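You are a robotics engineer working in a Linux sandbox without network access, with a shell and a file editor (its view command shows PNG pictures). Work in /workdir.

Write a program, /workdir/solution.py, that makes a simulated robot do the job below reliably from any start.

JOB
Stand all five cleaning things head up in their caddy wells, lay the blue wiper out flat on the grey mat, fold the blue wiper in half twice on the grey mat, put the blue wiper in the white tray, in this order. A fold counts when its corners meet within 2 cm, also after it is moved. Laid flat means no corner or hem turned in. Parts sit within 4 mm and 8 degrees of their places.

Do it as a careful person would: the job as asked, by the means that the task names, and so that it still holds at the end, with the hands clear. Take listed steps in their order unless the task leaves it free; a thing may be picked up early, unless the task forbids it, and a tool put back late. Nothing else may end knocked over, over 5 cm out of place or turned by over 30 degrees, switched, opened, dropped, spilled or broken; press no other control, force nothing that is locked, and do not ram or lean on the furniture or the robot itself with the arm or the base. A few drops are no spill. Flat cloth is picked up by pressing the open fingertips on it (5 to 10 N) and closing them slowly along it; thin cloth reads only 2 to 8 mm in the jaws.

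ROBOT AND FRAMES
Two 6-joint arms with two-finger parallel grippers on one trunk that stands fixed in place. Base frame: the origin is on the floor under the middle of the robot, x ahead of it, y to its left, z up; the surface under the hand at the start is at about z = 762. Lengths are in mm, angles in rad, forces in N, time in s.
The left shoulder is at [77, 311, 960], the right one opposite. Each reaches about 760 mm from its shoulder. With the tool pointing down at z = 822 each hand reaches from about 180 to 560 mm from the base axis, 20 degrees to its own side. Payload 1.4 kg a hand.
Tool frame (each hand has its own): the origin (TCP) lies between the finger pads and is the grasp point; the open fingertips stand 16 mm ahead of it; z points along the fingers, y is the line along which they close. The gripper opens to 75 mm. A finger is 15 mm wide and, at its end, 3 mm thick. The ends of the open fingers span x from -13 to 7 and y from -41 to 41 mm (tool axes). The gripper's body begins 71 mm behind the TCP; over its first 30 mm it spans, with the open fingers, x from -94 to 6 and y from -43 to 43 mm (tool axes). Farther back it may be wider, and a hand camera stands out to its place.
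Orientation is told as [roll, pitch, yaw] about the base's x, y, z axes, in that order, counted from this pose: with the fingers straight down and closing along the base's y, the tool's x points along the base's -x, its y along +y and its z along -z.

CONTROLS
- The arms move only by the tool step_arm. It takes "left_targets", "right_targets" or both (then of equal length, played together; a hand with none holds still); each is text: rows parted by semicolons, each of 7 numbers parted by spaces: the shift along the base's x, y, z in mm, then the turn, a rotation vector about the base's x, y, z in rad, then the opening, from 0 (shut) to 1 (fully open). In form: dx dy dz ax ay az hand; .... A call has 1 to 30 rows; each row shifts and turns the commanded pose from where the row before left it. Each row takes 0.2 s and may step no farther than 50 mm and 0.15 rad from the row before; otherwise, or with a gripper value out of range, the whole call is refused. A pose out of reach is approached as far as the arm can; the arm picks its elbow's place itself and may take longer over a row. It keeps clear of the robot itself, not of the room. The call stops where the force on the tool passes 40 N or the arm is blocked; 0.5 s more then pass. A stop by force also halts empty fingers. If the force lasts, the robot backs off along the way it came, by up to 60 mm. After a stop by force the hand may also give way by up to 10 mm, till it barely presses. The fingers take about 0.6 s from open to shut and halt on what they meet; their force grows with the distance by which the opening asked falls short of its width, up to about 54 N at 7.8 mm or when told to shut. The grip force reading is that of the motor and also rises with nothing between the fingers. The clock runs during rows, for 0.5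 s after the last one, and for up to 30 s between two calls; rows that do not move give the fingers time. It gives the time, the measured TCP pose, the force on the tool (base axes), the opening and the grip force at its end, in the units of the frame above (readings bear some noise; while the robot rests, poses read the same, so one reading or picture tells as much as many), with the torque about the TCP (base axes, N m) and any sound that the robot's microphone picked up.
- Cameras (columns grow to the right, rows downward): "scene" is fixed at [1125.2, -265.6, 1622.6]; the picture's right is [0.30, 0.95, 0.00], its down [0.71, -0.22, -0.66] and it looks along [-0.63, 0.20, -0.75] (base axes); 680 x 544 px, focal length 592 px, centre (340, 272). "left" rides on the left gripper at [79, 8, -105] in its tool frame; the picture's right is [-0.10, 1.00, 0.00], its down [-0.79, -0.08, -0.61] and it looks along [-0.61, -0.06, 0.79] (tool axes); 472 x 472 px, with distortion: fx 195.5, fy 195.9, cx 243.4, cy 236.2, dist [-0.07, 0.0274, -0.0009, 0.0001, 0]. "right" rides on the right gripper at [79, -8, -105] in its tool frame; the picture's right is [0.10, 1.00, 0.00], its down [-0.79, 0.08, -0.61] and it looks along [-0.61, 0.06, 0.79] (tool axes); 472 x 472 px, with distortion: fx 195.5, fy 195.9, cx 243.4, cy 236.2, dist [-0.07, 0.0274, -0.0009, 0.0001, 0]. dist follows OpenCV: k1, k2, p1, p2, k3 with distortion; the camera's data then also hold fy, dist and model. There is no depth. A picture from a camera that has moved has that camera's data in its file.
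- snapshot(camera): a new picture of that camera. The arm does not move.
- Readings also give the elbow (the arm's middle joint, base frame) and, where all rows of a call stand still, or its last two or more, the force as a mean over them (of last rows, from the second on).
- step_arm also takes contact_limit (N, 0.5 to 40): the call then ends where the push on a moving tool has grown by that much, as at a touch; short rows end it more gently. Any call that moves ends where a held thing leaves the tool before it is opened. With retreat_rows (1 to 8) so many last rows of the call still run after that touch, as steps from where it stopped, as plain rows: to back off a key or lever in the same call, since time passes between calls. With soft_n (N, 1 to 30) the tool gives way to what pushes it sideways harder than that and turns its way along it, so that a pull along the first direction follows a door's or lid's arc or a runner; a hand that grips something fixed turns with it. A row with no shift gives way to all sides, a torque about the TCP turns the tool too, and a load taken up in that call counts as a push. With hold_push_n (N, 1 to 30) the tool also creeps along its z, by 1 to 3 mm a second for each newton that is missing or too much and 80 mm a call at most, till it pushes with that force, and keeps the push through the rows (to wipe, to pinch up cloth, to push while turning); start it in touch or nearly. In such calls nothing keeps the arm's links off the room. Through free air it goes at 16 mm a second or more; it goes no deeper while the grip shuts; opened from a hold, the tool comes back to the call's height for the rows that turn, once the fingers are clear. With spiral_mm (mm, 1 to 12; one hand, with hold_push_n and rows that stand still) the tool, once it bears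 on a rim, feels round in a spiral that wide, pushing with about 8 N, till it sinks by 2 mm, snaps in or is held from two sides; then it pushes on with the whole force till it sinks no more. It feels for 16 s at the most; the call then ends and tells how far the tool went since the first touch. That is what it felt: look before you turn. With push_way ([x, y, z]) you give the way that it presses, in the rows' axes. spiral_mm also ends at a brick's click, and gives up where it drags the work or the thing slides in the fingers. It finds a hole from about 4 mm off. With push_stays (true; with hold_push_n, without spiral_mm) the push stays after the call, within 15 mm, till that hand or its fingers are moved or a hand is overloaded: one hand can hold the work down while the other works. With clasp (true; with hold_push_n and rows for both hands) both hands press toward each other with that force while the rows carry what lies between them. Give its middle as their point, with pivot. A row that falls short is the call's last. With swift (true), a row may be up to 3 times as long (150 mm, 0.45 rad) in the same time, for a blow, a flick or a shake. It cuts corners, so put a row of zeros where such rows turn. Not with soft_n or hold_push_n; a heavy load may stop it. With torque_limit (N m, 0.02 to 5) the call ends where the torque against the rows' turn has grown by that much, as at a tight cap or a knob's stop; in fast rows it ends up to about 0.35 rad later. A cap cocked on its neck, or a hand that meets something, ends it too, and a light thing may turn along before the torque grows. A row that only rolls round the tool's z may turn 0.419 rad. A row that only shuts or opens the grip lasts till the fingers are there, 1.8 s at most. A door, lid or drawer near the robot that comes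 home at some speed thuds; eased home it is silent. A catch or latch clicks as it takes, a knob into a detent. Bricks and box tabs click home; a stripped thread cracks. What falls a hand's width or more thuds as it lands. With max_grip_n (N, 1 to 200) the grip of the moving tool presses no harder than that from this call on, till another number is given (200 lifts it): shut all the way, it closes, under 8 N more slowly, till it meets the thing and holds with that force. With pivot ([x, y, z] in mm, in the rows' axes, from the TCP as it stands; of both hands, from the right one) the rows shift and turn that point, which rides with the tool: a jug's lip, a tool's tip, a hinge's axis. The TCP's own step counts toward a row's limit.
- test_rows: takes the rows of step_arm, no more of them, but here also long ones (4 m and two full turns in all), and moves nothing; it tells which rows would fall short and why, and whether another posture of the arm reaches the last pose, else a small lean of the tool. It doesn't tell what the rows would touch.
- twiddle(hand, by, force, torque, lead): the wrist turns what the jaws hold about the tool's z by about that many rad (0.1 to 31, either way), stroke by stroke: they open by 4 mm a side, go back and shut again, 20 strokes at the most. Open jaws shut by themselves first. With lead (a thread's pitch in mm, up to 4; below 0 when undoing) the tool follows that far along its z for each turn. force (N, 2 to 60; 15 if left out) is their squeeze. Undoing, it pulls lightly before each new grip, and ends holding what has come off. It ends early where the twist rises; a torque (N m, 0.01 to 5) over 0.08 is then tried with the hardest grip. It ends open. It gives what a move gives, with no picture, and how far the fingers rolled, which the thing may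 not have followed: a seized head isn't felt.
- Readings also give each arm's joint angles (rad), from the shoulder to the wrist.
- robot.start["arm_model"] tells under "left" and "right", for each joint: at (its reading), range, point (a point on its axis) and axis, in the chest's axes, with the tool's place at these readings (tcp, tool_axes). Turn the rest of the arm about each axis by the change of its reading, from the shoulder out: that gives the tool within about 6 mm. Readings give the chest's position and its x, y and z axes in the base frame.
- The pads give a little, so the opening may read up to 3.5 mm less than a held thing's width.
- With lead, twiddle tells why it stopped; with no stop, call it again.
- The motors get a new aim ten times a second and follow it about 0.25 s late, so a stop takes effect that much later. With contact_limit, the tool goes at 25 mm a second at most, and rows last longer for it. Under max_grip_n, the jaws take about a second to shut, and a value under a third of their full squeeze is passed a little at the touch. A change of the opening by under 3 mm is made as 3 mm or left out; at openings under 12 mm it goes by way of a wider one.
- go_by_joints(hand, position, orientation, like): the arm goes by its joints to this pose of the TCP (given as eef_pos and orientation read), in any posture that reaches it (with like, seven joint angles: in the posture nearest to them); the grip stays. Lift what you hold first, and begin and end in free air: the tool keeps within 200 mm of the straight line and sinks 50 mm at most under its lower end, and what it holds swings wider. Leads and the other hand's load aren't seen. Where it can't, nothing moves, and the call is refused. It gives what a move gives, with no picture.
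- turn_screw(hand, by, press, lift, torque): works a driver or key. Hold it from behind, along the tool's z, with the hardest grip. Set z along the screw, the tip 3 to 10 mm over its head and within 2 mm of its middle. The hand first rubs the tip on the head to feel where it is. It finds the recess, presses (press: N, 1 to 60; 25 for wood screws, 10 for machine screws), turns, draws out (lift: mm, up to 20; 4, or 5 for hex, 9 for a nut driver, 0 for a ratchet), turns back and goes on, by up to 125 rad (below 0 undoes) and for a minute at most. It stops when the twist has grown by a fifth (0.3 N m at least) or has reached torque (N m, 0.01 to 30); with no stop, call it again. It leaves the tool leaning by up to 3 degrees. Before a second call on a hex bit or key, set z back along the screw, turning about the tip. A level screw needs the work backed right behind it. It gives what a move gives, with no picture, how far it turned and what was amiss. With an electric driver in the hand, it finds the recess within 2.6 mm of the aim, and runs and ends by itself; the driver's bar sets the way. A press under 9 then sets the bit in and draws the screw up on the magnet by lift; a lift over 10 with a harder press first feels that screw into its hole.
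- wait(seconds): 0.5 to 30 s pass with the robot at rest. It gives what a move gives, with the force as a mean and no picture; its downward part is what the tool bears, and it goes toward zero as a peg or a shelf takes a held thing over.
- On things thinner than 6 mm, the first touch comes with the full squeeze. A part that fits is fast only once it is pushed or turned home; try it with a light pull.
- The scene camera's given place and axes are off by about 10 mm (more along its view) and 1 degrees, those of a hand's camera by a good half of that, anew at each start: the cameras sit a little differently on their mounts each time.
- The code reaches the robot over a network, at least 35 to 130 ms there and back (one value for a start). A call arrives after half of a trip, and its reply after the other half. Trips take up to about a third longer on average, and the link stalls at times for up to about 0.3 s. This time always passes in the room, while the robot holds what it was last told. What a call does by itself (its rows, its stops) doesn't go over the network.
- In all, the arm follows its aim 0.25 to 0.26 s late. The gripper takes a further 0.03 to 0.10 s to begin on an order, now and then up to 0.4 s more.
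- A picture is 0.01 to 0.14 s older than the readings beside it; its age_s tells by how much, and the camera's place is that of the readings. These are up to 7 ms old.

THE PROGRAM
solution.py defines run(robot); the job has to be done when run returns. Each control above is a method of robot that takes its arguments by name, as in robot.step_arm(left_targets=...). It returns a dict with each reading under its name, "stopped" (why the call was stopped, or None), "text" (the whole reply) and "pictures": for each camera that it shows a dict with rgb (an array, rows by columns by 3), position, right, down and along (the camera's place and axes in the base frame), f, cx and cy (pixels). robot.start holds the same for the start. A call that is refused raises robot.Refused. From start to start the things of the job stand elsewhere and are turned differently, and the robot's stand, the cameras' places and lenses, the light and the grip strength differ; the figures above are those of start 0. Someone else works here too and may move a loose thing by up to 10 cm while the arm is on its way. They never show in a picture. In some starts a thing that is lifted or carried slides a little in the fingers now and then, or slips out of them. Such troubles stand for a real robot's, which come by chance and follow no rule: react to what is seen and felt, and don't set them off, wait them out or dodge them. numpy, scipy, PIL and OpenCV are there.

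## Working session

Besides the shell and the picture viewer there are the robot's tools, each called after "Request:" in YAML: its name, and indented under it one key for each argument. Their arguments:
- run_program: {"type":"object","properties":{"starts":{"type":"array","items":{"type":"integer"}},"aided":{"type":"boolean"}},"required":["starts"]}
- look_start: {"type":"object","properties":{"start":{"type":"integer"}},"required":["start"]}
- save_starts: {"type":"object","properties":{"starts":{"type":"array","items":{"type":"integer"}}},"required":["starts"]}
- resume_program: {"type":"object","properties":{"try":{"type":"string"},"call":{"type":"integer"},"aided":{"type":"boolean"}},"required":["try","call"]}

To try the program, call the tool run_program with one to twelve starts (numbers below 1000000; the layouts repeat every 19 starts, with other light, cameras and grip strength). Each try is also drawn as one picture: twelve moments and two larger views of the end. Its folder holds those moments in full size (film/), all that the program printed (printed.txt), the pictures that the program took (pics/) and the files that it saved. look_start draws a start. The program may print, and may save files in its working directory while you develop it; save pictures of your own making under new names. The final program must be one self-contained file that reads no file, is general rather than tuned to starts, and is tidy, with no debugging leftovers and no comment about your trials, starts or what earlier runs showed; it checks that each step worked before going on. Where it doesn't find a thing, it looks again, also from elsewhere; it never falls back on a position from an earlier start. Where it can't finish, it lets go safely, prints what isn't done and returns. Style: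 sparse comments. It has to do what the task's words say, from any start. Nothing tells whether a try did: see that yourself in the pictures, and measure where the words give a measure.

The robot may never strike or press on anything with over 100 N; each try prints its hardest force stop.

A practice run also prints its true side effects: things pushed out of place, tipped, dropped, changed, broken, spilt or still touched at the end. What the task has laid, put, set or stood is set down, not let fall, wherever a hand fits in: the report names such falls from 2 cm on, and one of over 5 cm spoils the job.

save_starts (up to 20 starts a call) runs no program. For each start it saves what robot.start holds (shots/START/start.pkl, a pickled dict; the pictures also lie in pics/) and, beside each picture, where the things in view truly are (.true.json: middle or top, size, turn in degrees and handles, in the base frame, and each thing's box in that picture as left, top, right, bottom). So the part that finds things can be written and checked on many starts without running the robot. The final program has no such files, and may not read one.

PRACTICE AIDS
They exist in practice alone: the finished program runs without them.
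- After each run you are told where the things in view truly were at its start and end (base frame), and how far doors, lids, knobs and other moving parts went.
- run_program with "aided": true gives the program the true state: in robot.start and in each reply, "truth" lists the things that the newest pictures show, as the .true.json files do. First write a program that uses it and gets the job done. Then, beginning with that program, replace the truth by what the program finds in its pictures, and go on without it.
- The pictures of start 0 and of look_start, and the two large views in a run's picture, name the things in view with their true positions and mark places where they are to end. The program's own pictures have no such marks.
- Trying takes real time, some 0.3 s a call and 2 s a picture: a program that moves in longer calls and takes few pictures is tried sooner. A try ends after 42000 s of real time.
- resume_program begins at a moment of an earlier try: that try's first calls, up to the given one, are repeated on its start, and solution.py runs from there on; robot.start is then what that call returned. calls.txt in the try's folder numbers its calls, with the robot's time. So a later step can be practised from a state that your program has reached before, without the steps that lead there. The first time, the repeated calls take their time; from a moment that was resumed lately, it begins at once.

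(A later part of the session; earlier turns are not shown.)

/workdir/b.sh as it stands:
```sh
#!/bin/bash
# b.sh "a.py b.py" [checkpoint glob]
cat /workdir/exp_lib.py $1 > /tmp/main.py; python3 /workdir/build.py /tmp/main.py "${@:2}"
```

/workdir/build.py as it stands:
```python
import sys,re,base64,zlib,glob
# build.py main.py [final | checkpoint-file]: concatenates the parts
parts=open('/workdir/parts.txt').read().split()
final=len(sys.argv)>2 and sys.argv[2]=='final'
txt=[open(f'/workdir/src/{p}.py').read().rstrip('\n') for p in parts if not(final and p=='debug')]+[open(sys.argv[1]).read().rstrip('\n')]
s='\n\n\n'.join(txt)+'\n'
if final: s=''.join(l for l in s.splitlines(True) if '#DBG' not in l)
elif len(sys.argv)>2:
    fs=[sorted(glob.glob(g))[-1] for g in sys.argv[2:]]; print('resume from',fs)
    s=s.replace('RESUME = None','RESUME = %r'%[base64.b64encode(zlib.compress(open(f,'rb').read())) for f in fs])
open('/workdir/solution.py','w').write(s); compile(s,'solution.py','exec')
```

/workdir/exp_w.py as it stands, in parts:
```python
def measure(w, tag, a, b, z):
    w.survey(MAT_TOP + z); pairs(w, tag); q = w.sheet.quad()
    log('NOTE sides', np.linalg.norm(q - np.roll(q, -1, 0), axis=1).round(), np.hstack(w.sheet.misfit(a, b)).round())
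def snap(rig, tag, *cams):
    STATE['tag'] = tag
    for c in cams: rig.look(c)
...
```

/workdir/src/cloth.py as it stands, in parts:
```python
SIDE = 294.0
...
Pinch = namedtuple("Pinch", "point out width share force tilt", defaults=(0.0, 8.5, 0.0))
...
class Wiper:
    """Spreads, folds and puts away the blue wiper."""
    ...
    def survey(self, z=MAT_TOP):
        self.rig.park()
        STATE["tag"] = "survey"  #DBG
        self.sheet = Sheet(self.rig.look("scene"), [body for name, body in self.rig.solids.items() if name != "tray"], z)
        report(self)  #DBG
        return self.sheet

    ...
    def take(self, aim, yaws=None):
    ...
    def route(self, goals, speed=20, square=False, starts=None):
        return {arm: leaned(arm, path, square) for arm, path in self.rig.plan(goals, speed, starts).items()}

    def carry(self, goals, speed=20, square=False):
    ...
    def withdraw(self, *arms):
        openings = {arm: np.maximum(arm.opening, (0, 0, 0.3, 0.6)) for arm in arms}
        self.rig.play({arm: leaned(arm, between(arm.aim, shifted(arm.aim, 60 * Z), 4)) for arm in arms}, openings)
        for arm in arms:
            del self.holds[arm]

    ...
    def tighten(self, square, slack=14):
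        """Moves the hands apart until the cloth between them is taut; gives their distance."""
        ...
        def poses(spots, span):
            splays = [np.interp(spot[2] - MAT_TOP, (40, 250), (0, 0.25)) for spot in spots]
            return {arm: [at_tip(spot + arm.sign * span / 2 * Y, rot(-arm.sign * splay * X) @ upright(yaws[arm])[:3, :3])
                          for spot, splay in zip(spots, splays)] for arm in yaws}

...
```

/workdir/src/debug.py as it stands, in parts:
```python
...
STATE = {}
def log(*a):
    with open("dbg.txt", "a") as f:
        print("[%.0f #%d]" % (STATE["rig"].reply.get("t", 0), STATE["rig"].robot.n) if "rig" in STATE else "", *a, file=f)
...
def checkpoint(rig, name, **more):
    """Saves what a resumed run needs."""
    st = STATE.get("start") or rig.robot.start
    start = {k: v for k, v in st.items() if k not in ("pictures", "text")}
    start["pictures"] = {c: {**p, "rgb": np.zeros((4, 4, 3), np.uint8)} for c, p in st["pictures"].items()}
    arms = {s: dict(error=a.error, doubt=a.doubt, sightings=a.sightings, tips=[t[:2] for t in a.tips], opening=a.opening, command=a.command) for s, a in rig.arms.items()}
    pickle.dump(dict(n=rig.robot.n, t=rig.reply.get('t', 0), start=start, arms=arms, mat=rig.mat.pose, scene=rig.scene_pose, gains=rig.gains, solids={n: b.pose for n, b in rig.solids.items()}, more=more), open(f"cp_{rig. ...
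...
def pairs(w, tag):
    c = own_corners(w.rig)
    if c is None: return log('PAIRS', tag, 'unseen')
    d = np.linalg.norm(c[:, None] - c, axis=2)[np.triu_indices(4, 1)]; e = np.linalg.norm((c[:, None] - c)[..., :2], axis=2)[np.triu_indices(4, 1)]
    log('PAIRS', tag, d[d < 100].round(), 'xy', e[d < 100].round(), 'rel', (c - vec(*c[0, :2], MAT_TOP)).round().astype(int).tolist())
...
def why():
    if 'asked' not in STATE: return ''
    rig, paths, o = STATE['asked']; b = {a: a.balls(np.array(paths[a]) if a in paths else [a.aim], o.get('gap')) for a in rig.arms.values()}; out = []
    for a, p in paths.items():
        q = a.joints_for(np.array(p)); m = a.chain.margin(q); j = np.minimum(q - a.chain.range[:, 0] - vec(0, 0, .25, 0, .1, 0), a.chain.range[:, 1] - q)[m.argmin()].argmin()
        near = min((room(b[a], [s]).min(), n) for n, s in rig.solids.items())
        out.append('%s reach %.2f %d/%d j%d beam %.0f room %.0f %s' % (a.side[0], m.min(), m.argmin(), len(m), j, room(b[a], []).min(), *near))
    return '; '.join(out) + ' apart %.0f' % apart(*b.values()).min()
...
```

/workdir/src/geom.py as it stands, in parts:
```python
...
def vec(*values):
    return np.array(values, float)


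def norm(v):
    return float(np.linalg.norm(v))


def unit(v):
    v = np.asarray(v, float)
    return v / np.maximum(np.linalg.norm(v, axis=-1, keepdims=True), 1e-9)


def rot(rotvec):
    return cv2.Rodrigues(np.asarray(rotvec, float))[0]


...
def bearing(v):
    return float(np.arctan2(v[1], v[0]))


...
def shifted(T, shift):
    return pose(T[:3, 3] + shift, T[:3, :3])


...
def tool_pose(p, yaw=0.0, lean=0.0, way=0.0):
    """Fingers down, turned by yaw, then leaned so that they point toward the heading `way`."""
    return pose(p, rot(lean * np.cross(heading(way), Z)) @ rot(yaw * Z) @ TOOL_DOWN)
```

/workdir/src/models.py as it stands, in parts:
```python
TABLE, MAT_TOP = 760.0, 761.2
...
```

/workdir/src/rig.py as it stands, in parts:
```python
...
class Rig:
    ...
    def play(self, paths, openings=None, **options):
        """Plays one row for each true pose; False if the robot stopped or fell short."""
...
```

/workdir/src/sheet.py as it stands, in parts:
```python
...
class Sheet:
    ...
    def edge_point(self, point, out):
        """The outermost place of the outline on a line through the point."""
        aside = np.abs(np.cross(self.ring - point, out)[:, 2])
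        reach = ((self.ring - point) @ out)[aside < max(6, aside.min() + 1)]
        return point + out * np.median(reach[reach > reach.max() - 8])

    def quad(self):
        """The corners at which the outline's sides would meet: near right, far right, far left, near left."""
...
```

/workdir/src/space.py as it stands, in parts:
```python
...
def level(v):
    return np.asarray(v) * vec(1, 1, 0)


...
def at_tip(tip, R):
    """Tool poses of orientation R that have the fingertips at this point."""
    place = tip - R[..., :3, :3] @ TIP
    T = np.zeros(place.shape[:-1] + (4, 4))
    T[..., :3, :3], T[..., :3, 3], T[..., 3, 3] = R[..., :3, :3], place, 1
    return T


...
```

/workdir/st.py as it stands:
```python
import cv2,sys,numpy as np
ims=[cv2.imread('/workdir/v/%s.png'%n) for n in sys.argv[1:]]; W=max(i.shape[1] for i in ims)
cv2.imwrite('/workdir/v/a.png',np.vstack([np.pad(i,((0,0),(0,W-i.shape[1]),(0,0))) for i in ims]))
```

```bash
cd /workdir; cat src/arm.py src/space.py src/sheet.py src/debug.py; cat lv.sh oc.py; cat runs/078_start7/dbg.txt; ls runs/078_start7/pics
```

```text
FINGERTIP, TIP = vec(5.1, 39.1, 16.0), vec(2, 0, 15)
# A finger is a triangular plate. Along the tool's z: its far edge and its half thickness.
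FINGER = [(13.5, -9, 2), (8, -13, 2.5), (1, -19, 3.2), (-7, -26, 4.2), (-16, -35, 5.6), (-27, -48, 7.7),
          (-40, -66, 10.2), (-58, -94, 13.5)]


def hand_balls(gap):
    """Balls (x, y, z, radius) that fill the hand, in the tool frame."""
    balls = [(x, way * (gap / 2 + r), z, r) for z, edge, r in FINGER for way in (-1, 1)
             for x in np.linspace(edge + r, 7 - r, 5)]
    balls += [(x, y, -87, 18) for x in (-82, -57, -32, -8) for y in (-28, 0, 28)]
    balls += [(-44, 0, z, 31) for z in (-110, -140, -170, -200)]
    return np.array(balls + [(5, 0, -123, 7), (25, 0, -123, 7), (45, 0, -123, 7), (81, 0, -121, 23)], float)


def finger_corners(gap, way):
    """Corners of a solid a little larger than one finger, in the tool frame."""
    sections = [(17.5, -6, 2)] + FINGER
    return np.array([(x, way * (gap / 2 + y), z) for z, edge, r in sections for x in (edge - 1, 9) for y in (-2, 2 * r + 2)])


class Arm:
    """One arm, with a model of how its true pose departs from the readings, learned from its camera."""

    # Joint offsets, base shift and turn, camera shift and turn, sag, play.
    USUAL = np.r_[np.zeros(10), np.radians(-0.6), np.zeros(7), np.radians([0.05, 0.08, 0.4, 0.21, 0.17])]
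    DOUBT = np.r_[np.radians([0.5, 0.5, 0.8, 4, 3, 4]), 18, 10, 4, np.radians([0.25, 0.6, 1.2]),
                  4, 4, 9, np.radians([0.45] * 3), np.radians([0.03, 0.06, 0.2, 0.15, 0.12])]
    STIFFNESS = vec(80, 80, 80, 10, 10, 10)

    def __init__(self, start, side):
        self.side, self.sign = side, 1 if side == "left" else -1
        self.chain = Chain(start, side)
        self.error, self.doubt = self.USUAL.copy(), np.diag(self.DOUBT ** 2)
        self.sightings, self.tips = [], []
        self.opening = 1.0
        self.take(start)
        self.command = self.reading
        self.mount = inv(self.reading) @ View(start["pictures"][side]).told
        self.calibrate()

    def take(self, reply):
        get = lambda key: np.array(reply[f"{self.side}_{key}"], float)
        self.reading = pose(get("eef_pos"), Rotation.from_euler("xyz", get("orientation")).as_matrix() @ TOOL_DOWN)
        self.joints = self.chain.inverse(self.reading)
        self.force, self.gap, self.squeeze = get("contact_force"), float(get("finger_gap")), float(get("finger_force"))

    def slack(self, q, error):
        loads = self.chain.loads(q)
        slack = error[:6] + loads * np.r_[0, error[18:21], 0, 0]
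        return slack + np.tanh(loads * 10) * np.r_[0, 0, 0, error[21:23], 0]

    def footing(self, error):
        return nudged(pose(self.chain.base), error[6:12]) @ pose(-self.chain.base)

    def tool_at(self, q, error=None):
        error = self.error if error is None else error
        return self.footing(error) @ self.chain.forward(q + self.slack(q, error))

    def true_mount(self, error=None):
        return self.mount @ nudged(np.eye(4), (self.error if error is None else error)[12:18])

    def joints_for(self, T):
        q = self.chain.inverse(inv(self.footing(self.error)) @ T)
        return q - self.slack(q - self.slack(q, self.error), self.error)

    def pushing(self, T, force):
        """The aim at which the soft joints make the tool, held up at T, push with this force."""
        q = self.joints_for(T)
        tool, points, axes = self.chain.frames(q)
        torques = (np.cross(apply(tool, TIP) - points, force) * axes).sum(1) / 1000
        return self.tool_at(q + torques / self.STIFFNESS)

    def reaches(self, T, margin=0.04):
        return self.chain.margin(self.joints_for(np.asarray(T))) > margin

    def balls(self, T, gap=None):
        """Centres and radii of balls that fill the hand and the arm at tool poses T."""
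        hand = hand_balls(self.gap if gap is None else gap)
        T = np.asarray(T)
        points = self.chain.frames(self.joints_for(T))[1]
        links = [points[..., j, :] * (1 - f) + points[..., j + 1, :] * f for j in (1, 2) for f in (0.2, 0.4, 0.6, 0.8, 1)]
        links = np.stack(links + [points[..., 4, :], points[..., 0, :]], -2) + self.error[6:9]
        centres = hand[:, :3] @ np.swapaxes(T[..., :3, :3], -1, -2) + T[..., None, :3, 3]
        return np.concatenate([centres, links], -2), np.r_[hand[:, 3], [44] * 10, 60, 50]

    @property
    def pose(self):
        return self.tool_at(self.joints)

    @property
    def aim(self):
        return self.tool_at(self.chain.inverse(self.command))

    @property
    def tip(self):
        return apply(self.pose, TIP)

    def camera_spread(self, q):
        camera = lambda error: self.tool_at(q, error) @ self.true_mount(error)
        now = camera(self.error)
        J = np.array([twist_between(now, camera(self.error + step)) for step in np.diag(self.DOUBT) * 0.01]).T
        J /= self.DOUBT * 0.01
        return J @ self.doubt @ J.T + spread_of(0.7, 0.15)

    def add_sighting(self, view, q):
        noise = spread_of(0.4, 0.1)
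        values, vectors = np.linalg.eigh(view.info @ np.linalg.inv(np.eye(6) + noise @ view.info))
        self.sightings.append((q, view.pose, (vectors * np.sqrt(np.maximum(values, 0))).T))

    def add_fingertips(self, view):
        """Measures the points of the open fingers where they stand against the mat."""
        for way in (-1, 1):
            point = FINGERTIP * vec(1, way, 1)
            u, v = np.round(view.pixels(apply(inv(self.true_mount()), point))).astype(int)
            patch = view.image[v - 24:v + 25, u - 22:u + 23].mean(2)
            dark = cv2.resize(patch, None, fx=4, fy=4, interpolation=cv2.INTER_CUBIC) < 0.68 * np.median(patch[:8])
            rows = np.flatnonzero(dark.any(1))
            if len(rows) and 8 < rows[0] < 170 and np.median(view.map("mat")[v - 24:v + 4, u - 22:u + 23]) > 0.7:
                columns = np.nonzero(dark[rows[0]:rows[0] + 8])[1]
                if np.ptp(columns) < 32:
                    apex = (vec(columns.mean(), rows[0] - 0.5) + 0.5) / 4 - 0.5 + (u - 22, v - 24)
                    self.tips.append((point, apex, view.pixels))

    def calibrate(self):
        # In the middle of its field the grasp point is read nearly right, however the hand is tilted.
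        middle = tool_pose((400, 280 * self.sign, 850))
        blank = (self.chain.inverse(middle), np.eye(4), np.zeros((6, 6)))
        q, seen, roots = (np.array(column) for column in zip(blank, *self.sightings))

        def misses(scaled):
            error = self.USUAL + scaled * self.DOUBT
            mount, tools = self.true_mount(error), self.tool_at(q, error)
            cameras = tools @ mount
            turn = Rotation.from_matrix(cameras[:, :3, :3] @ seen[:, :3, :3].transpose(0, 2, 1)).as_rotvec()
            twist = np.c_[cameras[:, :3, 3] - seen[:, :3, 3], turn]
            tips = [(pixels(apply(inv(mount), point)) - apex) / 0.6 for point, apex, pixels in self.tips]
            return np.r_[(roots @ twist[..., None]).ravel(), np.ravel(tips), (tools[0] - middle)[:3, 3] / 6, scaled]

        first = (self.error - self.USUAL) / self.DOUBT
        fit = optimize.least_squares(misses, first, loss="soft_l1", f_scale=2.5, max_nfev=15)
        self.error = self.USUAL + fit.x * self.DOUBT
        self.doubt = np.linalg.inv(fit.jac.T @ fit.jac + 0.1 * np.eye(len(first))) * np.outer(self.DOUBT, self.DOUBT)
def apart(first, second):
    """Least distance between two arms' balls, for each of their poses."""
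    (a, ra), (b, rb) = ((centres[..., radii > 3.5, :], radii[radii > 3.5]) for centres, radii in (first, second))
    squares = (a ** 2).sum(-1)[..., None] + (b ** 2).sum(-1)[..., None, :] - 2 * a @ np.swapaxes(b, -1, -2)
    return (np.sqrt(np.maximum(squares, 0)) - ra[:, None] - rb).min((-1, -2))


def room(balls, solids):
    """Least distance of the balls from the robot's trunk and these bodies, for each pose."""
    centres, radii = balls
    gaps = [(BEAM.gap(centres[..., :-12, :]) - radii[:-12]).min(-1) - 8, BEAM.gap(centres[..., -13, :]) - 48]
    for solid in solids:
        near = np.linalg.norm(centres - solid.pose[:3, 3], axis=-1) < radii + solid.shape.length + solid.shape.radius + 40
        gap = np.full(near.shape, 200.0)
        gap[near] = solid.gap(centres[near])
        gaps.append((gap - radii).min(-1))
    return np.min(gaps, 0)


def level(v):
    return np.asarray(v) * vec(1, 1, 0)


def tip_of(T):
    return T[..., :3, :3] @ TIP + T[..., :3, 3]


def at_tip(tip, R):
    """Tool poses of orientation R that have the fingertips at this point."""
    place = tip - R[..., :3, :3] @ TIP
    T = np.zeros(place.shape[:-1] + (4, 4))
    T[..., :3, :3], T[..., :3, 3], T[..., 3, 3] = R[..., :3, :3], place, 1
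    return T


def leaned(arm, path, square=False, margin=0.1):
    """The poses, leaned outward no more than the arm's reach asks; if square, only about the line of the fingertips."""
    path = np.reshape(path, (-1, 4, 4))
    tips = tip_of(path)
    axes = -path[:, :3, 1] if square else np.cross(unit(level(tips - arm.chain.base)), Z)

    def by(leans):
        turned = Rotation.from_rotvec((axes * leans[..., None]).reshape(-1, 3)).as_matrix()
        return at_tip(tips, turned.reshape(leans.shape + (3, 3)) @ path[:, :3, :3])

    leans = np.arange(0, 1.5, 0.05)
    margins = arm.chain.margin(arm.joints_for(by(np.tile(leans[:, None], len(path)))))
    least = leans[(np.minimum(margins, margin) - leans[:, None] * 1e-3).argmax(0)]
    if len(path) > 2:
        least[:-1] = ndimage.uniform_filter1d(ndimage.maximum_filter1d(least, 3), 3)[:-1]
    return by(least)
def crossing(first, second):
    """Where two level lines, each a point and a direction, meet."""
    (p, u), (q, v) = first, second
    sine = np.cross(u, v)[2]
    return p + u * np.cross(q - p, v)[2] / (sine if abs(sine) > 1e-3 else 1e-3)


def line_through(points):
    ux, uy, x, y = cv2.fitLine(np.float32(points[:, :2]), cv2.DIST_HUBER, 2.0, 0.01, 0.01).ravel()
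    return vec(x, y, MAT_TOP), vec(ux, uy, 0)


Corner = namedtuple("Corner", "index point inward angle")


class Sheet:
    """The wiper's outline as seen from above, pieced together from pictures."""

    CELL = 2.0
    GRID = np.stack(np.meshgrid(np.arange(140, 900, CELL), np.arange(-720, 520, CELL), [MAT_TOP], indexing="ij"), -1)[:, :, 0]

    def __init__(self, view, solids=(), z=MAT_TOP):
        self.z = z
        self.blue = view.evidence(self.GRID + (z + 1.5 - MAT_TOP) * Z, "wiper")[0]
        for solid in solids:
            self.blue[solid.gap(self.GRID + 5 * Z) < 5] = 0
        self.trace()

    def refine(self, view, centre, radius=90):
        """Takes a part of the outline from a closer picture; what stands up is cut back by both pictures."""
        near = np.linalg.norm((self.GRID - centre)[..., :2], axis=-1) < radius
        blue, shown = view.evidence(self.GRID[near] + (self.z + 1.5 - MAT_TOP) * Z, "wiper")
        if shown[self.blue[near] > 0.5].any() and blue[shown & (self.blue[near] > 0.5)].mean() < 0.4:
            raise Trouble("the blue wiper isn't where it was seen")
        self.blue[near] = np.where(shown, np.minimum(blue, ndimage.maximum_filter(self.blue, 9)[near]), self.blue[near])
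        self.trace()

    def trace(self):
        mask = cv2.morphologyEx(np.uint8(self.blue > 0.55), cv2.MORPH_OPEN, np.ones((2, 2), np.uint8), anchor=(0, 0))
        mask = np.roll(mask, (1, 1), (0, 1))
        contour = max(cv2.findContours(mask, cv2.RETR_EXTERNAL, cv2.CHAIN_APPROX_NONE)[0], key=cv2.contourArea, default=None)
        if contour is None or cv2.contourArea(contour) * self.CELL ** 2 < 4000:
            raise Trouble("the blue wiper isn't in sight")
        ring = ndimage.gaussian_filter1d(self.GRID[contour[:, 0, 1], contour[:, 0, 0]], 1.0, axis=0, mode="wrap")
        twice = np.cross(ring, np.roll(ring, -1, 0))[:, 2].sum()
        ring = np.concatenate([ring, ring[:1]])[::1 if twice > 0 else -1]
        run = np.r_[0, np.cumsum(np.linalg.norm(np.diff(ring, axis=0), axis=1))]
        self.ring = np.stack([np.interp(np.arange(0, run[-1], self.CELL), run, ring[:, k]) for k in range(3)], 1)
        self.area = abs(twice) / 2 + run[-1] * self.CELL / 2
        self.box = np.c_[cv2.boxPoints(cv2.minAreaRect(np.float32(self.ring[:, :2]))), np.full(4, MAT_TOP)]
        self.middle = self.box.mean(0)
        self.corners = self.find_corners()

    def stretch(self, first, last):
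        return self.ring[np.arange(first, first + (last - first) % len(self.ring) + 1) % len(self.ring)]

    def find_corners(self):
        before, after = (unit(np.roll(self.ring, k, 0) - self.ring) for k in (12, -12))
        angles = np.arctan2(np.cross(after, before)[:, 2], (after * before).sum(1)) % (2 * np.pi)
        corners = []
        for k in np.flatnonzero((angles == ndimage.minimum_filter1d(angles, 21, mode="wrap")) & (angles < 2.5)):
            point = crossing(line_through(self.stretch(k - 14, k - 3)), line_through(self.stretch(k + 3, k + 14)))
            corners.append(Corner(k, point if norm(point - self.ring[k]) < 7 else self.ring[k], unit(before[k] + after[k]), angles[k]))
        return corners

    def corner_near(self, point):
        return min(self.corners, key=lambda corner: norm(corner.point - point) + 15 * corner.angle)

    def edge_point(self, point, out):
        """The outermost place of the outline on a line through the point."""
        aside = np.abs(np.cross(self.ring - point, out)[:, 2])
        reach = ((self.ring - point) @ out)[aside < max(6, aside.min() + 1)]
        return point + out * np.median(reach[reach > reach.max() - 8])

    def quad(self):
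        """The corners at which the outline's sides would meet: near right, far right, far left, near left."""
        corners = self.box[np.argsort([bearing(corner - self.middle) for corner in self.box])]
        for reach in (40, 20):
            lines = []
            for a, b in zip(corners, np.roll(corners, -1, 0)):
                along, across = (self.ring - a) @ (b - a) / norm(b - a) ** 2, np.cross(self.ring - a, unit(b - a))[:, 2]
                side = self.ring[(np.abs(along - 0.5) < 0.42) & (np.abs(across) < reach)]
                lines.append(line_through(side) if len(side) > 20 else (a, unit(b - a)))
            corners = np.array([crossing(lines[k - 1], lines[k]) for k in range(4)])
        return corners

    def misfit(self, length, width):
        """By how many mm the outline departs from a rectangle: in its sides' lengths, in their course, and at each corner."""
        corners = self.quad()
        ends = np.roll(corners, -1, 0)
        sides = np.linalg.norm(ends - corners, axis=1)
        size = min(np.abs(sides - np.tile(pair, 2)).max() for pair in ((length, width), (width, length)))
        gaps = np.linalg.norm(self.ring[:, None] - corners, axis=2)
        strays = np.abs([np.cross(self.ring - a, unit(b - a))[:, 2] for a, b in zip(corners, ends)]).min(0)
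        return float(size), float(strays[gaps.min(1) > 30].max()), gaps.min(0)
import pickle, os, base64, zlib
np.set_printoptions(precision=1, suppress=True, linewidth=200)
LOG = []
STATE = {}
def log(*a):
    with open("dbg.txt", "a") as f:
        print("[%.0f #%d]" % (STATE["rig"].reply.get("t", 0), STATE["rig"].robot.n) if "rig" in STATE else "", *a, file=f)
class Spy:
    def __init__(s, robot):
        s.r = robot; s.start = robot.start; s.Refused = robot.Refused; s.truth = robot.start.get("truth"); s.n = 0
    def __getattr__(s, name):
        f = getattr(s.r, name)
        def call(**k):
            r = f(**k); s.n += 1
            if name == "snapshot": s.truth = r.get("truth")
            return r
        return call
def record(rig, view, picture):
    STATE["rig"] = rig
    view.number = rig.robot.n
    LOG.append(dict(n=rig.robot.n, cam=view.name, view=view, lens={k: v for k, v in picture.items() if k != "rgb"}, gain=rig.gains[view.name].copy(),
                    truth=rig.robot.truth, tools={s: a.pose for s, a in rig.arms.items()}, gaps={s: a.gap for s, a in rig.arms.items()},
                    joints={s: a.joints for s, a in rig.arms.items()}, t=rig.reply.get("t"), tag=STATE.get("tag")))
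    for e in LOG[-12:-11]:
        if "view" in e: e["pose"] = e.pop("view").pose
def dump(rig, **more):
    out = [{**{k: v for k, v in e.items() if k != "view"}, **({"pose": e["view"].pose} if "view" in e else {})} for e in LOG]
    arms = {s: dict(error=a.error, doubt=a.doubt, mount=a.mount, tips=[t[:2] for t in a.tips], sightings=a.sightings) for s, a in rig.arms.items()}
    start = {k: v for k, v in rig.robot.start.items() if k != "pictures"}
    pickle.dump(dict(log=out, arms=arms, mat=rig.mat.pose if rig.mat else None, scene=rig.scene_pose, start=start, gains=rig.gains, **more), open("log.pkl", "wb"))
def truth(rig, name):
    return next((t for t in rig.robot.truth or [] if name in t["name"]), None)
def checkpoint(rig, name, **more):
    """Saves what a resumed run needs."""
    st = STATE.get("start") or rig.robot.start
    start = {k: v for k, v in st.items() if k not in ("pictures", "text")}
    start["pictures"] = {c: {**p, "rgb": np.zeros((4, 4, 3), np.uint8)} for c, p in st["pictures"].items()}
    arms = {s: dict(error=a.error, doubt=a.doubt, sightings=a.sightings, tips=[t[:2] for t in a.tips], opening=a.opening, command=a.command) for s, a in rig.arms.items()}
    pickle.dump(dict(n=rig.robot.n, t=rig.reply.get('t', 0), start=start, arms=arms, mat=rig.mat.pose, scene=rig.scene_pose, gains=rig.gains, solids={n: b.pose for n, b in rig.solids.items()}, more=more), open(f"cp_{rig.robot.n:04d}_{name}.pkl", "wb"))
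def restore(robot):
    Ds = [pickle.loads(zlib.decompress(base64.b64decode(r))) for r in RESUME]
    D = min(Ds, key=lambda D: sum(norm(np.array(D['start']['arm_model'][s]['tcp']) * 0 + D['arms'][s]['command'][:3, 3] - robot.start[s + '_eef_pos']) for s in SIDES) + 10 * abs(D.get('t', 0) - robot.start['t']))
    spy = Spy(robot); now = spy.start; spy.start = STATE["start"] = D["start"]; spy.n = D["n"]
    rig = Rig(spy); STATE["rig"] = rig
    rig.mat, rig.scene_pose, rig.gains = Body(MAT, D["mat"]), D["scene"], D["gains"]
    rig.solids = {n: Body({**SHAPES, 'caddy': CADDY, 'tray': TRAY}[n], T) for n, T in D.get('solids', {}).items()}
    rig.note(now)
    for s, a in rig.arms.items():
        a.__dict__.update(D["arms"][s]); v = View(D["start"]["pictures"][s]); a.tips = [(*t, v.pixels) for t in a.tips]
    return rig, D["more"]
def fixed(rig, p):
    c = np.array(next(t for t in rig.robot.start['truth'] if t['name'] == 'grey mat')['top']); c[2] = MAT_TOP
    return apply(rig.mat.pose @ inv(pose(c)), p)
def own_corners(rig):
    t = truth(rig, 'blue wiper')
    return t and fixed(rig, np.array(t['own_corners']))
def report(w):
    t = truth(w.rig, 'blue wiper'); S = w.sheet
    if not t: return log('SURVEY area %.2f' % (S.area / SIDE ** 2), np.hstack(S.misfit(SIDE, SIDE)).round())
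    c = STATE['own'] = own_corners(w.rig); d = np.linalg.norm(c[:, None] - c, axis=2); q = S.quad()
    log('SURVEY open', t['lies_open'], 'area %.2f' % (S.area / SIDE ** 2), 'misfit', np.hstack(S.misfit(SIDE, SIDE)).round(), 'quad', np.linalg.norm(q - np.roll(q, 1, 0), axis=1).round(),
        'D', d[np.triu_indices(4, 1)].round(), 'z', (c[:, 2] - MAT_TOP).round(), 'top', t['top_z'])
def miss_of(w):
    if 'own' not in STATE: return ''
    return np.linalg.norm(w.sheet.quad()[:, None] - STATE['own'], axis=2).min(1).round()
def pairs(w, tag):
    c = own_corners(w.rig)
    if c is None: return log('PAIRS', tag, 'unseen')
    d = np.linalg.norm(c[:, None] - c, axis=2)[np.triu_indices(4, 1)]; e = np.linalg.norm((c[:, None] - c)[..., :2], axis=2)[np.triu_indices(4, 1)]
    log('PAIRS', tag, d[d < 100].round(), 'xy', e[d < 100].round(), 'rel', (c - vec(*c[0, :2], MAT_TOP)).round().astype(int).tolist())
def judge(w, what, *points):
    LOG[-1].setdefault('marks', []).extend(points)
    if 'own' in STATE:
        d = np.linalg.norm((np.array(points)[:, None] - STATE['own'])[..., :2], axis=2); log('CHOICE', what, d.argmin(1), d.min(1).round())
def why():
    if 'asked' not in STATE: return ''
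    rig, paths, o = STATE['asked']; b = {a: a.balls(np.array(paths[a]) if a in paths else [a.aim], o.get('gap')) for a in rig.arms.values()}; out = []
    for a, p in paths.items():
        q = a.joints_for(np.array(p)); m = a.chain.margin(q); j = np.minimum(q - a.chain.range[:, 0] - vec(0, 0, .25, 0, .1, 0), a.chain.range[:, 1] - q)[m.argmin()].argmin()
        near = min((room(b[a], [s]).min(), n) for n, s in rig.solids.items())
        out.append('%s reach %.2f %d/%d j%d beam %.0f room %.0f %s' % (a.side[0], m.min(), m.argmin(), len(m), j, room(b[a], []).min(), *near))
    return '; '.join(out) + ' apart %.0f' % apart(*b.values()).min()
RESUME = None
#!/bin/bash
# lv.sh first [ncols size half]: log and pictures of the newest run
d=$(ls -d runs/* | tail -1); grep -v "SURVEY\|register\|refined\|pressed" $d/dbg.txt | tail -${LINES_:-30} | cut -c1-170; rm -f v/a.png; python3 sp.py ${d#runs/} $1 ${LAST:-9999} ${2:-5} ${3:-280} ${4:-110}
exec(open('dev.py').read())
# oc.py run first: true corners relative to the right fingertips at each scene picture
D=load_run('runs/'+sys.argv[1])
for e in D['log']:
    w=next((x for x in e['truth'] or [] if x['name']=='blue wiper'),None)
    if w and e['n']>=int(sys.argv[2]):
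        c=fixed_of(D,np.array(w['own_corners']))-tip_of(e['tools']['right']); print(e['n'],e['cam'][0],e['tag'],c.round().astype(int).tolist(),np.linalg.norm(c,axis=1).round())
[261 #160] SURVEY open 0.52 area 0.52 misfit [144.   2.   5.   2.   3.   5.] quad [295. 150. 289. 152.] D [  4. 288. 290. 284. 286.   7.] z [ 3.  3.  3. -0.] top 774.0
[261 #160] PAIRS half [4. 7.] xy [4. 6.] rel [[0, 0, 3], [1, -4, 3], [9, -288, 3], [3, -290, 0]]
[267 #162] register right reach 6 found 58 share 0.65 [-0.3  0.5 -0.5 -0.   0.1  0.1]
[267 #162] refined [array([-1.4, -0. ,  0. ])]
[274 #169] NOTE eased [-0.9 -0.7  6.4] [1.2 0.9 0.4] 28.4
[283 #173] lifted right GAP 2.9
[294 #179] register left reach 6 found 103 share 0.72 [-0.5  0.3  0.6  0.1 -0.1 -0.2]
[294 #179] refined [array([13.3,  0.3,  0. ])]
[302 #187] NOTE eased [-1.7  2.4  4. ] [ 0.3  0.1 -0.7] 27.4
[306 #191] lifted left GAP 2.5
[311 #193] span 117 [-2.   0.6 -0.9] [-4.1 -1.3  0.5]
[330 #204] SURVEY open 0.27 area 0.26 misfit [157.   2.   1.   7.   5.   6.] quad [148. 137. 152. 160.] D [ 6. 16. 31. 11. 29. 23.] z [4. 4. 2. 2.] top 779.0
[330 #204] PAIRS quarter [ 6. 16. 31. 11. 29. 23.] xy [ 6. 16. 31. 10. 29. 23.] rel [[0, 0, 4], [2, -6, 4], [-1, -16, 2], [-24, -19, 2]]
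[330 #204] NOTE sides [137. 152. 160. 148.] [13.  2.  1.  7.  5.  6.]
190_scene.json
190_scene.png
191_scene.json
191_scene.png
193_right.json
193_right.png
196_right.json
196_right.png
198_right.json
198_right.png
200_right.json
200_right.png
205_right.json
205_right.png
206_scene.json
206_scene.png
209_scene.json
209_scene.png
211_left.json
211_left.png
215_left.json
215_left.png
217_left.json
217_left.png
219_left.json
219_left.png
223_left.json
223_left.png
227_scene.json
227_scene.png
230_scene.json
230_scene.png
232_scene.json
232_scene.png
237_scene.json
237_scene.png
```

```bash
cd /workdir; python3 oc.py 078_start7 164; TAGS=hang,touch,down,survey ./lv.sh 192 4 380 130 | tail -1; cat sp.py
```

```text
165 r pressed [[12, 147, 1], [13, 143, 1], [21, -141, 0], [15, -143, -2]] [147. 143. 143. 144.]
167 r tent [[24, 135, 2], [25, 133, 2], [32, -131, 1], [26, -133, 0]] [137. 135. 135. 136.]
169 r eased [[24, 137, -3], [24, 135, -3], [31, -133, -4], [25, -135, -6]] [139. 137. 136. 137.]
173 r lifted [[31, 129, -16], [31, 126, -16], [40, -120, -17], [34, -124, -18]] [134. 131. 128. 130.]
174 s lifted [[31, 129, -16], [31, 126, -16], [40, -120, -17], [34, -124, -18]] [134. 131. 128. 130.]
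177 s tilted [[27, 131, -22], [28, 128, -22], [41, -109, -23], [36, -113, -24]] [135. 133. 119. 121.]
179 l hover [[27, 131, -22], [28, 128, -22], [41, -109, -23], [36, -113, -24]] [135. 133. 119. 121.]
183 l pressed [[27, 131, -22], [28, 128, -22], [41, -109, -23], [36, -113, -24]] [135. 133. 119. 121.]
185 l tent [[22, 131, -22], [22, 127, -22], [35, -108, -23], [31, -111, -24]] [134. 131. 116. 118.]
187 l eased [[22, 131, -22], [22, 127, -22], [34, -108, -23], [30, -111, -24]] [134. 131. 116. 118.]
191 l lifted [[11, 131, -22], [11, 127, -22], [23, -106, -23], [19, -108, -24]] [133. 129. 111. 113.]
194 s hang [[4, 18, -138], [8, 15, -129], [4, -4, -132], [-4, 0, -138]] [139. 130. 132. 138.]
197 s touch [[-2, 127, -40], [-2, 126, -39], [-2, 107, -41], [-26, 108, -42]] [133. 132. 115. 119.]
199 s down [[-8, 141, -11], [-4, 136, -11], [-7, 125, -13], [-30, 123, -13]] [142. 137. 126. 127.]
204 s survey [[140, 534, -229], [142, 528, -229], [139, 518, -231], [116, 514, -231]] [598. 593. 584. 576.]
[330 #204] NOTE sides [137. 152. 160. 148.] [13.  2.  1.  7.  5.  6.]
exec(open('dev.py').read())
# sp.py run first last ncols [size] [half]: all pictures of a stretch of calls, hand pictures upright
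D=load_run('runs/'+sys.argv[1]); ims=[]; S=int(sys.argv[5]) if len(sys.argv)>5 else 260; H=int(sys.argv[6]) if len(sys.argv)>6 else 75
for e in D['log']:
    if not int(sys.argv[2])<=e['n']<=int(sys.argv[3]) or (os.environ.get('TAGS') and not (e['tag'] or '').startswith(tuple(os.environ['TAGS'].split(',')))): continue
    v=view_of(e)
    if e['cam']=='scene':
        w=next((x for x in e['truth'] if x['name']=='blue wiper'),None)
        if not w: continue
        c=v.project(fixed_of(D,np.array(w['centre']))).astype(int); h=int(np.clip(np.abs(v.project(fixed_of(D,np.array(w['own_corners'])))-c).max()+14,55,150))
    else: c=v.project(tip_of(e['tools'][e['cam']])).astype(int)-[0,H//3]; h=H if e['tag']!='hang' else 150
    c=np.clip(c,h,[v.width-h,v.height-h]); im=cv2.resize(np.clip(v.image[c[1]-h:c[1]+h,c[0]-h:c[0]+h]*1.15,0,255).astype(np.uint8),(S,S),interpolation=cv2.INTER_CUBIC)
    if e['cam']!='scene': im=np.ascontiguousarray(im[::-1,::-1])
    text(im,f"{e['n']} {e['cam'][0]} {e['tag']}"); ims.append(im)
save('a',grid(ims,int(sys.argv[4])))
```

View /workdir/v/a.png

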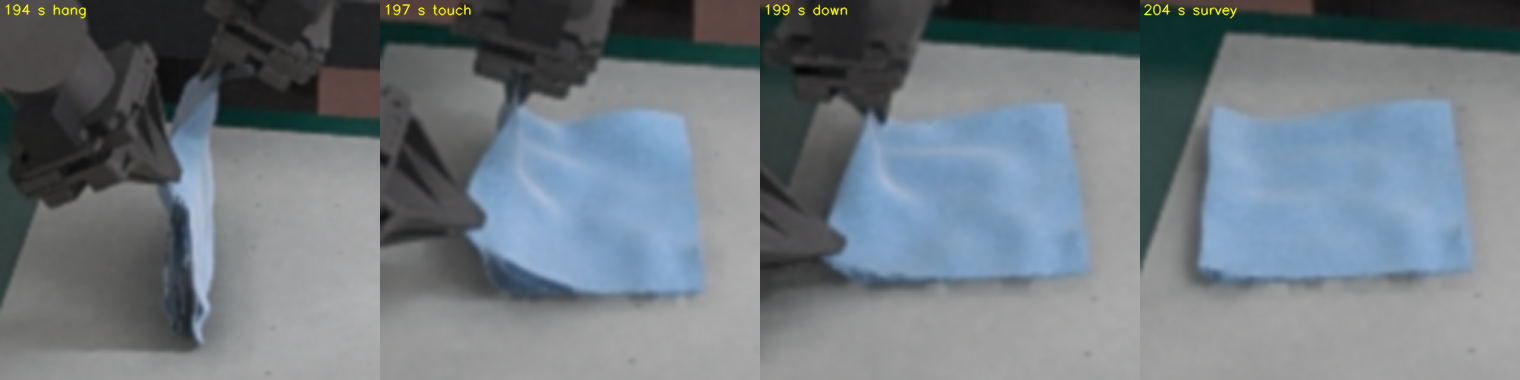

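```bash
cd /workdir; cat > exp_t.py <<'EOF'
def tilted(tip, tilt, way=X, lean=0):
    return at_tip(tip, rot(tilt * way) @ tool_pose((0, 0, 0), bearing(way), lean, bearing(way))[:3, :3])
def hang_again(w):
    rig, L, R = w.rig, w.left, w.right
    q = w.sheet.quad(); ends = {L: (q[0] + q[3]) / 2, R: (q[1] + q[2]) / 2}; way = unit(ends[R] - ends[L]); along = np.cross(Z, way)
    def at_end(sheet, arm):
        out = -arm.sign * way
        edge = min((sheet.edge_point(ends[arm] + aside * along, out) - ends[arm]) @ out for aside in (-27, 27))
        return {arm: Pinch(ends[arm] + (edge - (10 if arm is L else 14)) * out, along, WIDTH[arm.side], 0, 9)}
    first, second = (R, L) if RFIRST else (L, R)
    w.take(lambda sheet: at_end(sheet, first), {first: 0.0}); snap(rig, 'lifted', 'scene')
    w.carry({first: tilted(w.holds[first][0].point + 24 * Z + 4 * first.sign * along, -1.1 * first.sign, way, 0.1 * (first is L))}, 12); snap(rig, 'tilted', 'scene')
    w.take(lambda sheet: at_end(sheet, second), {second: 0.0})
    span = norm(L.tip - R.tip); middle = level(L.tip + R.tip) / 2 + MAT_TOP * Z
    both = lambda spot, tilt, way=X: {L: tilted(spot - span / 2 * way, tilt - 1.05, way, 0.1), R: tilted(spot + span / 2 * way, tilt, way)}
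    w.carry(join([both(middle + 50 * Z, 0.55 if RFIRST else 0.3, way), both(middle + 140 * Z, 0.5)]), 15)
    span = w.tighten(False, 7) + 2; snap(rig, 'hang', 'scene'); checkpoint(rig, 'hang', span=span)
    return span
join = lambda poses: {arm: [p[arm] for p in poses] for arm in poses[0]}
def lay_again(w, span):
    rig, L, R = w.rig, w.left, w.right
    def both(spot, tilt, slope):
        way = vec(np.cos(slope), 0, np.sin(slope))
        return {L: tilted(spot - span / 2 * way, tilt - 1.05, X, 0.1), R: tilted(spot + span / 2 * way, tilt, X)}
    end = vec(max(300, w.mat[0] - 175) + span / 2, -50, MAT_TOP)
    for tag, speed, steps in LAY:
        w.carry(join([both(end + vec(0, back, z), tilt, slope) for back, z, tilt, slope in steps]), speed); snap(rig, tag, 'scene')
    rig.play(w.route({L: [L.aim, shifted(L.aim, vec(-5, -25, 20))], R: [R.aim, shifted(R.aim, vec(10, -35, 8))]}, 8), {L: 0.25, R: 0.25})
    w.withdraw(L, R)
def main(rig):
    w = Wiper(rig)
    try:
        span = STATE['more'].get('span')
        if span: w.holds = {w.left: None, w.right: None}
        else:
            w.survey(MAT_TOP + 2); pairs(w, 'half'); span = hang_again(w)
        lay_again(w, span)
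    except Trouble as t: log('TROUBLE', t, why()); return
    measure(w, 'quarter', SIDE / 2, SIDE / 2, 4); checkpoint(rig, 'quarter')
RFIRST, WIDTH = True, dict(left=48, right=50); Wiper.pinch = eased
EOF
cat > v.py <<'EOF'
LAY = [('hang', 18, [(230, 160, .6, -.3)]), ('touch', 15, [(150, 130, .7, -.3)]), ('touch', 15, [(100, 95, .8, -.25)]), ('touch', 15, [(55, 40, .9, 0)]), ('down', 15, [(25, 22, 1, 0), (0, 12, 1.05, 0)])]
EOF
./b.sh "exp_w.py exp_t.py v.py" runs/057_start7/cp_0159_half.pkl
```

```text
resume from ['runs/057_start7/cp_0159_half.pkl']
```

Request:
resume_program:
  try: "057_start7"
  call: 159
  aided: true

```text
start 7: the program ran to its end; ended at 333 s after 50 calls; force stops 0; side effects: none; picture: runs/079_start7/film.png
truly, at the start (base frame, mm): cleaning caddy middle [527.0, 471.0, 778.0], turned -147.0 degrees; alcohol dispenser middle [405.0, 338.0, 806.0], turned -57.0 degrees; swab tube middle [371.0, 465.0, 803.0], turned -90.0 degrees; flux pen middle [244.0, 432.0, 777.0], turned 0.0 degrees; board brush middle [288.0, 425.0, 776.0], turned -3.0 degrees; cleaning gel bottle middle [229.0, 342.0, 804.0], turned -93.0 degrees; blue wiper middle [313.0, -239.0, 779.0], its own corners [[264.0, -199.0, 761.0], [279.0, -318.0, 770.0], [318.0, -296.0, 789.0], [380.0, -165.0, 761.0]], 27% lying open; grey mat top [405.0, 100.0, 762.0], turned -90.0 degrees; wiper tray top [618.0, -209.0, 764.0], turned -77.0 degrees; white tray middle [618.0, -209.0, 772.0], turned -77.0 degrees
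truly, at the end (base frame, mm): cleaning caddy middle [527.0, 471.0, 778.0], turned -147.0 degrees; alcohol dispenser middle [405.0, 338.0, 806.0], turned -57.0 degrees; swab tube middle [371.0, 465.0, 803.0], turned -90.0 degrees; flux pen middle [244.0, 432.0, 777.0], turned 0.0 degrees; board brush middle [288.0, 425.0, 776.0], turned -3.0 degrees; cleaning gel bottle middle [229.0, 342.0, 804.0], turned -93.0 degrees; blue wiper middle [361.0, -3.0, 766.0], its own corners [[420.0, 83.0, 766.0], [422.0, 78.0, 766.0], [412.0, 72.0, 763.0], [403.0, 81.0, 764.0]], 26% lying open; grey mat top [405.0, 100.0, 762.0], turned -90.0 degrees; wiper tray top [618.0, -209.0, 764.0], turned -77.0 degrees
```

```bash
cd /workdir; TAGS=hang,touch,down,survey ./lv.sh 192 7 230 130; python3 oc.py 079_start7 192; ls runs/079_start7
```

```text
[261 #160] PAIRS half [4. 7.] xy [4. 6.] rel [[0, 0, 3], [1, -4, 3], [9, -288, 3], [3, -290, 0]]
[274 #169] NOTE eased [-1.4 -2.   6.2] [-1.4 -1.6  0.6] 28.4
[279 #173] lifted right GAP 2.5
[297 #187] NOTE eased [0.6 3.1 3.6] [ 1.7 -0.9 -0.3] 26.3
[306 #191] lifted left GAP 3.2
[311 #193] span 117 [ 2.5 -1.3  0.4] [-5.1 -1.  -0.5]
[332 #209] PAIRS quarter [ 5. 14. 17. 12. 19. 13.] xy [ 5. 14. 17. 12. 19. 13.] rel [[0, 0, 5], [2, -5, 5], [-8, -11, 2], [-17, -2, 3]]
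[332 #209] NOTE sides [134. 154. 171. 142.] [24. 10.  1.  7.  7. 18.]
194 s hang [[1, 18, -135], [7, 17, -124], [-6, 4, -133], [-10, 8, -137]] [137. 126. 134. 138.]
196 s hang [[-27, 21, -128], [-31, 26, -119], [-26, 8, -121], [-36, 8, -127]] [133. 126. 124. 132.]
198 s touch [[-39, 50, -113], [-41, 48, -112], [-32, 25, -113], [-53, 39, -113]] [130. 129. 120. 131.]
200 s touch [[-38, 93, -78], [-34, 94, -77], [-27, 58, -78], [-53, 81, -78]] [128. 127. 101. 124.]
202 s touch [[-30, 128, -39], [-26, 126, -38], [-28, 103, -40], [-47, 118, -40]] [138. 135. 114. 133.]
204 s down [[-6, 141, -9], [-4, 136, -9], [-13, 130, -12], [-23, 138, -11]] [141. 136. 131. 141.]
209 s survey [[142, 531, -231], [144, 526, -231], [134, 520, -234], [125, 529, -233]] [596. 592. 585. 591.]
calls.txt
cp_0194_hang.pkl
cp_0209_quarter.pkl
dbg.txt
film
film.png
log.pkl
pics
printed.txt
solution.py
```

View /workdir/v/a.png

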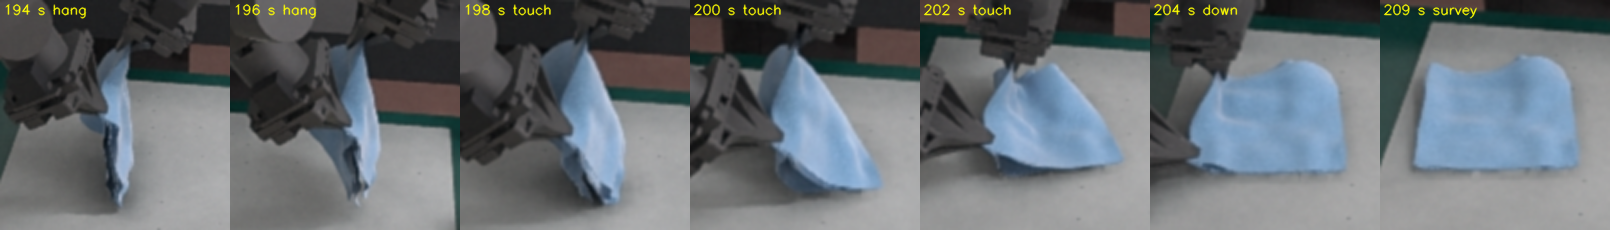

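```bash
cd /workdir; cat > v.py <<'EOF'
LAY = [('hang', 18, [(230, 160, .6, .3)]), ('touch', 15, [(150, 130, .7, .3)]), ('touch', 15, [(100, 95, .8, .3)]), ('touch', 15, [(55, 45, .9, .15)]), ('down', 15, [(25, 22, 1, 0), (0, 12, 1.05, 0)])]
EOF
./b.sh "exp_w.py exp_t.py v.py" runs/079_start7/cp_0194_hang.pkl
```

```text
resume from ['runs/079_start7/cp_0194_hang.pkl']
```

Request:
resume_program:
  try: "079_start7"
  call: 194
  aided: true

```text
start 7: the program ran to its end; ended at 333 s after 15 calls; force stops 0; side effects: none; picture: runs/080_start7/film.png
truly, at the start (base frame, mm): cleaning caddy middle [527.0, 471.0, 778.0], turned -147.0 degrees; alcohol dispenser middle [405.0, 338.0, 806.0], turned -57.0 degrees; swab tube middle [371.0, 465.0, 803.0], turned -90.0 degrees; flux pen middle [244.0, 432.0, 777.0], turned 0.0 degrees; board brush middle [288.0, 425.0, 776.0], turned -3.0 degrees; cleaning gel bottle middle [229.0, 342.0, 804.0], turned -93.0 degrees; blue wiper middle [313.0, -239.0, 779.0], its own corners [[264.0, -199.0, 761.0], [279.0, -318.0, 770.0], [318.0, -296.0, 789.0], [380.0, -165.0, 761.0]], 27% lying open; grey mat top [405.0, 100.0, 762.0], turned -90.0 degrees; wiper tray top [618.0, -209.0, 764.0], turned -77.0 degrees; white tray middle [618.0, -209.0, 772.0], turned -77.0 degrees
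truly, at the end (base frame, mm): cleaning caddy middle [527.0, 471.0, 778.0], turned -147.0 degrees; alcohol dispenser middle [405.0, 338.0, 806.0], turned -57.0 degrees; swab tube middle [371.0, 465.0, 803.0], turned -90.0 degrees; flux pen middle [244.0, 432.0, 777.0], turned 0.0 degrees; board brush middle [288.0, 425.0, 776.0], turned -3.0 degrees; cleaning gel bottle middle [229.0, 342.0, 804.0], turned -93.0 degrees; blue wiper middle [366.0, -5.0, 767.0], its own corners [[424.0, 79.0, 765.0], [423.0, 77.0, 766.0], [438.0, 57.0, 763.0], [416.0, 68.0, 763.0]], 26% lying open; grey mat top [405.0, 100.0, 762.0], turned -90.0 degrees; wiper tray top [618.0, -209.0, 764.0], turned -77.0 degrees
```

```bash
cd /workdir; TAGS=hang,touch,down,survey ./lv.sh 192 7 230 130; python3 oc.py 080_start7 192; cp v/a.png v/b.png; cat > v.py <<'EOF'
LAY = [('hang', 18, [(270, 142, .7, 0)]), ('touch', 15, [(230, 124, .8, 0), (170, 116, .8, 0)]), ('touch', 15, [(110, 100, .8, 0)]), ('touch', 15, [(55, 45, .9, 0)]), ('down', 15, [(25, 22, 1, 0), (0, 12, 1.05, 0)])]
EOF
./b.sh "exp_w.py exp_t.py v.py" runs/079_start7/cp_0194_hang.pkl
```

```text
[333 #209] PAIRS quarter [ 2. 26. 14. 25. 12. 25.] xy [ 2. 26. 14. 25. 11. 25.] rel [[0, 0, 4], [-1, -2, 5], [14, -22, 2], [-8, -11, 2]]
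[333 #209] NOTE sides [146. 150. 180. 147.] [33.  6.  1. 18. 14.  7.]
196 s hang [[35, 12, -128], [30, 14, -120], [40, 5, -126], [29, 3, -130]] [133. 125. 132. 133.]
198 s touch [[31, 5, -128], [27, 10, -120], [35, -2, -128], [20, 0, -132]] [132. 123. 133. 134.]
200 s touch [[30, 38, -105], [29, 45, -106], [35, 23, -106], [18, 40, -106]] [116. 119. 115. 115.]
202 s touch [[28, 101, -52], [25, 102, -52], [33, 73, -53], [14, 88, -53]] [117. 118.  96. 104.]
204 s down [[-1, 136, -12], [-4, 136, -11], [14, 114, -13], [-9, 125, -13]] [136. 136. 115. 126.]
209 s survey [[146, 525, -231], [145, 523, -230], [160, 503, -233], [138, 514, -233]] [592. 590. 577. 581.]
resume from ['runs/079_start7/cp_0194_hang.pkl']
```

Request:
resume_program:
  try: "079_start7"
  call: 194
  aided: true

```text
start 7: the program ran to its end; ended at 333 s after 15 calls; force stops 0; side effects: none; picture: runs/081_start7/film.png
truly, at the start (base frame, mm): cleaning caddy middle [527.0, 471.0, 778.0], turned -147.0 degrees; alcohol dispenser middle [405.0, 338.0, 806.0], turned -57.0 degrees; swab tube middle [371.0, 465.0, 803.0], turned -90.0 degrees; flux pen middle [244.0, 432.0, 777.0], turned 0.0 degrees; board brush middle [288.0, 425.0, 776.0], turned -3.0 degrees; cleaning gel bottle middle [229.0, 342.0, 804.0], turned -93.0 degrees; blue wiper middle [313.0, -239.0, 779.0], its own corners [[264.0, -199.0, 761.0], [279.0, -318.0, 770.0], [318.0, -296.0, 789.0], [380.0, -165.0, 761.0]], 27% lying open; grey mat top [405.0, 100.0, 762.0], turned -90.0 degrees; wiper tray top [618.0, -209.0, 764.0], turned -77.0 degrees; white tray middle [618.0, -209.0, 772.0], turned -77.0 degrees
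truly, at the end (base frame, mm): cleaning caddy middle [527.0, 471.0, 778.0], turned -147.0 degrees; alcohol dispenser middle [405.0, 338.0, 806.0], turned -57.0 degrees; swab tube middle [371.0, 465.0, 803.0], turned -90.0 degrees; flux pen middle [244.0, 432.0, 777.0], turned 0.0 degrees; board brush middle [288.0, 425.0, 776.0], turned -3.0 degrees; cleaning gel bottle middle [229.0, 342.0, 804.0], turned -93.0 degrees; blue wiper middle [360.0, -3.0, 765.0], its own corners [[412.0, 86.0, 767.0], [416.0, 79.0, 766.0], [420.0, 68.0, 763.0], [401.0, 82.0, 763.0]], 26% lying open; grey mat top [405.0, 100.0, 762.0], turned -90.0 degrees; wiper tray top [618.0, -209.0, 764.0], turned -77.0 degrees
```

```bash
cd /workdir; TAGS=hang,touch,down,survey ./lv.sh 192 7 230 130; python3 oc.py 081_start7 192; python3 st.py b a
```

```text
[333 #209] PAIRS quarter [ 8. 20. 12. 12. 16. 24.] xy [ 8. 20. 12. 12. 15. 24.] rel [[0, 0, 6], [4, -7, 5], [8, -18, 2], [-11, -4, 2]]
[333 #209] NOTE sides [140. 153. 169. 147.] [22.  7.  2.  9.  8.  6.]
196 s hang [[10, 4, -136], [9, 4, -126], [3, -8, -134], [-1, -5, -138]] [136. 126. 134. 138.]
198 s touch [[-3, 67, -110], [1, 60, -109], [-2, 36, -110], [-14, 61, -111]] [129. 124. 116. 128.]
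200 s touch [[-7, 87, -94], [-3, 80, -93], [1, 53, -95], [-18, 81, -95]] [128. 123. 109. 126.]
202 s touch [[-8, 127, -41], [-5, 120, -42], [2, 104, -44], [-19, 122, -44]] [134. 127. 113. 131.]
204 s down [[-13, 142, -9], [-10, 135, -10], [-5, 124, -13], [-25, 138, -13]] [143. 135. 124. 140.]
209 s survey [[134, 533, -229], [138, 526, -230], [142, 515, -233], [123, 529, -233]] [595. 590. 583. 591.]
```

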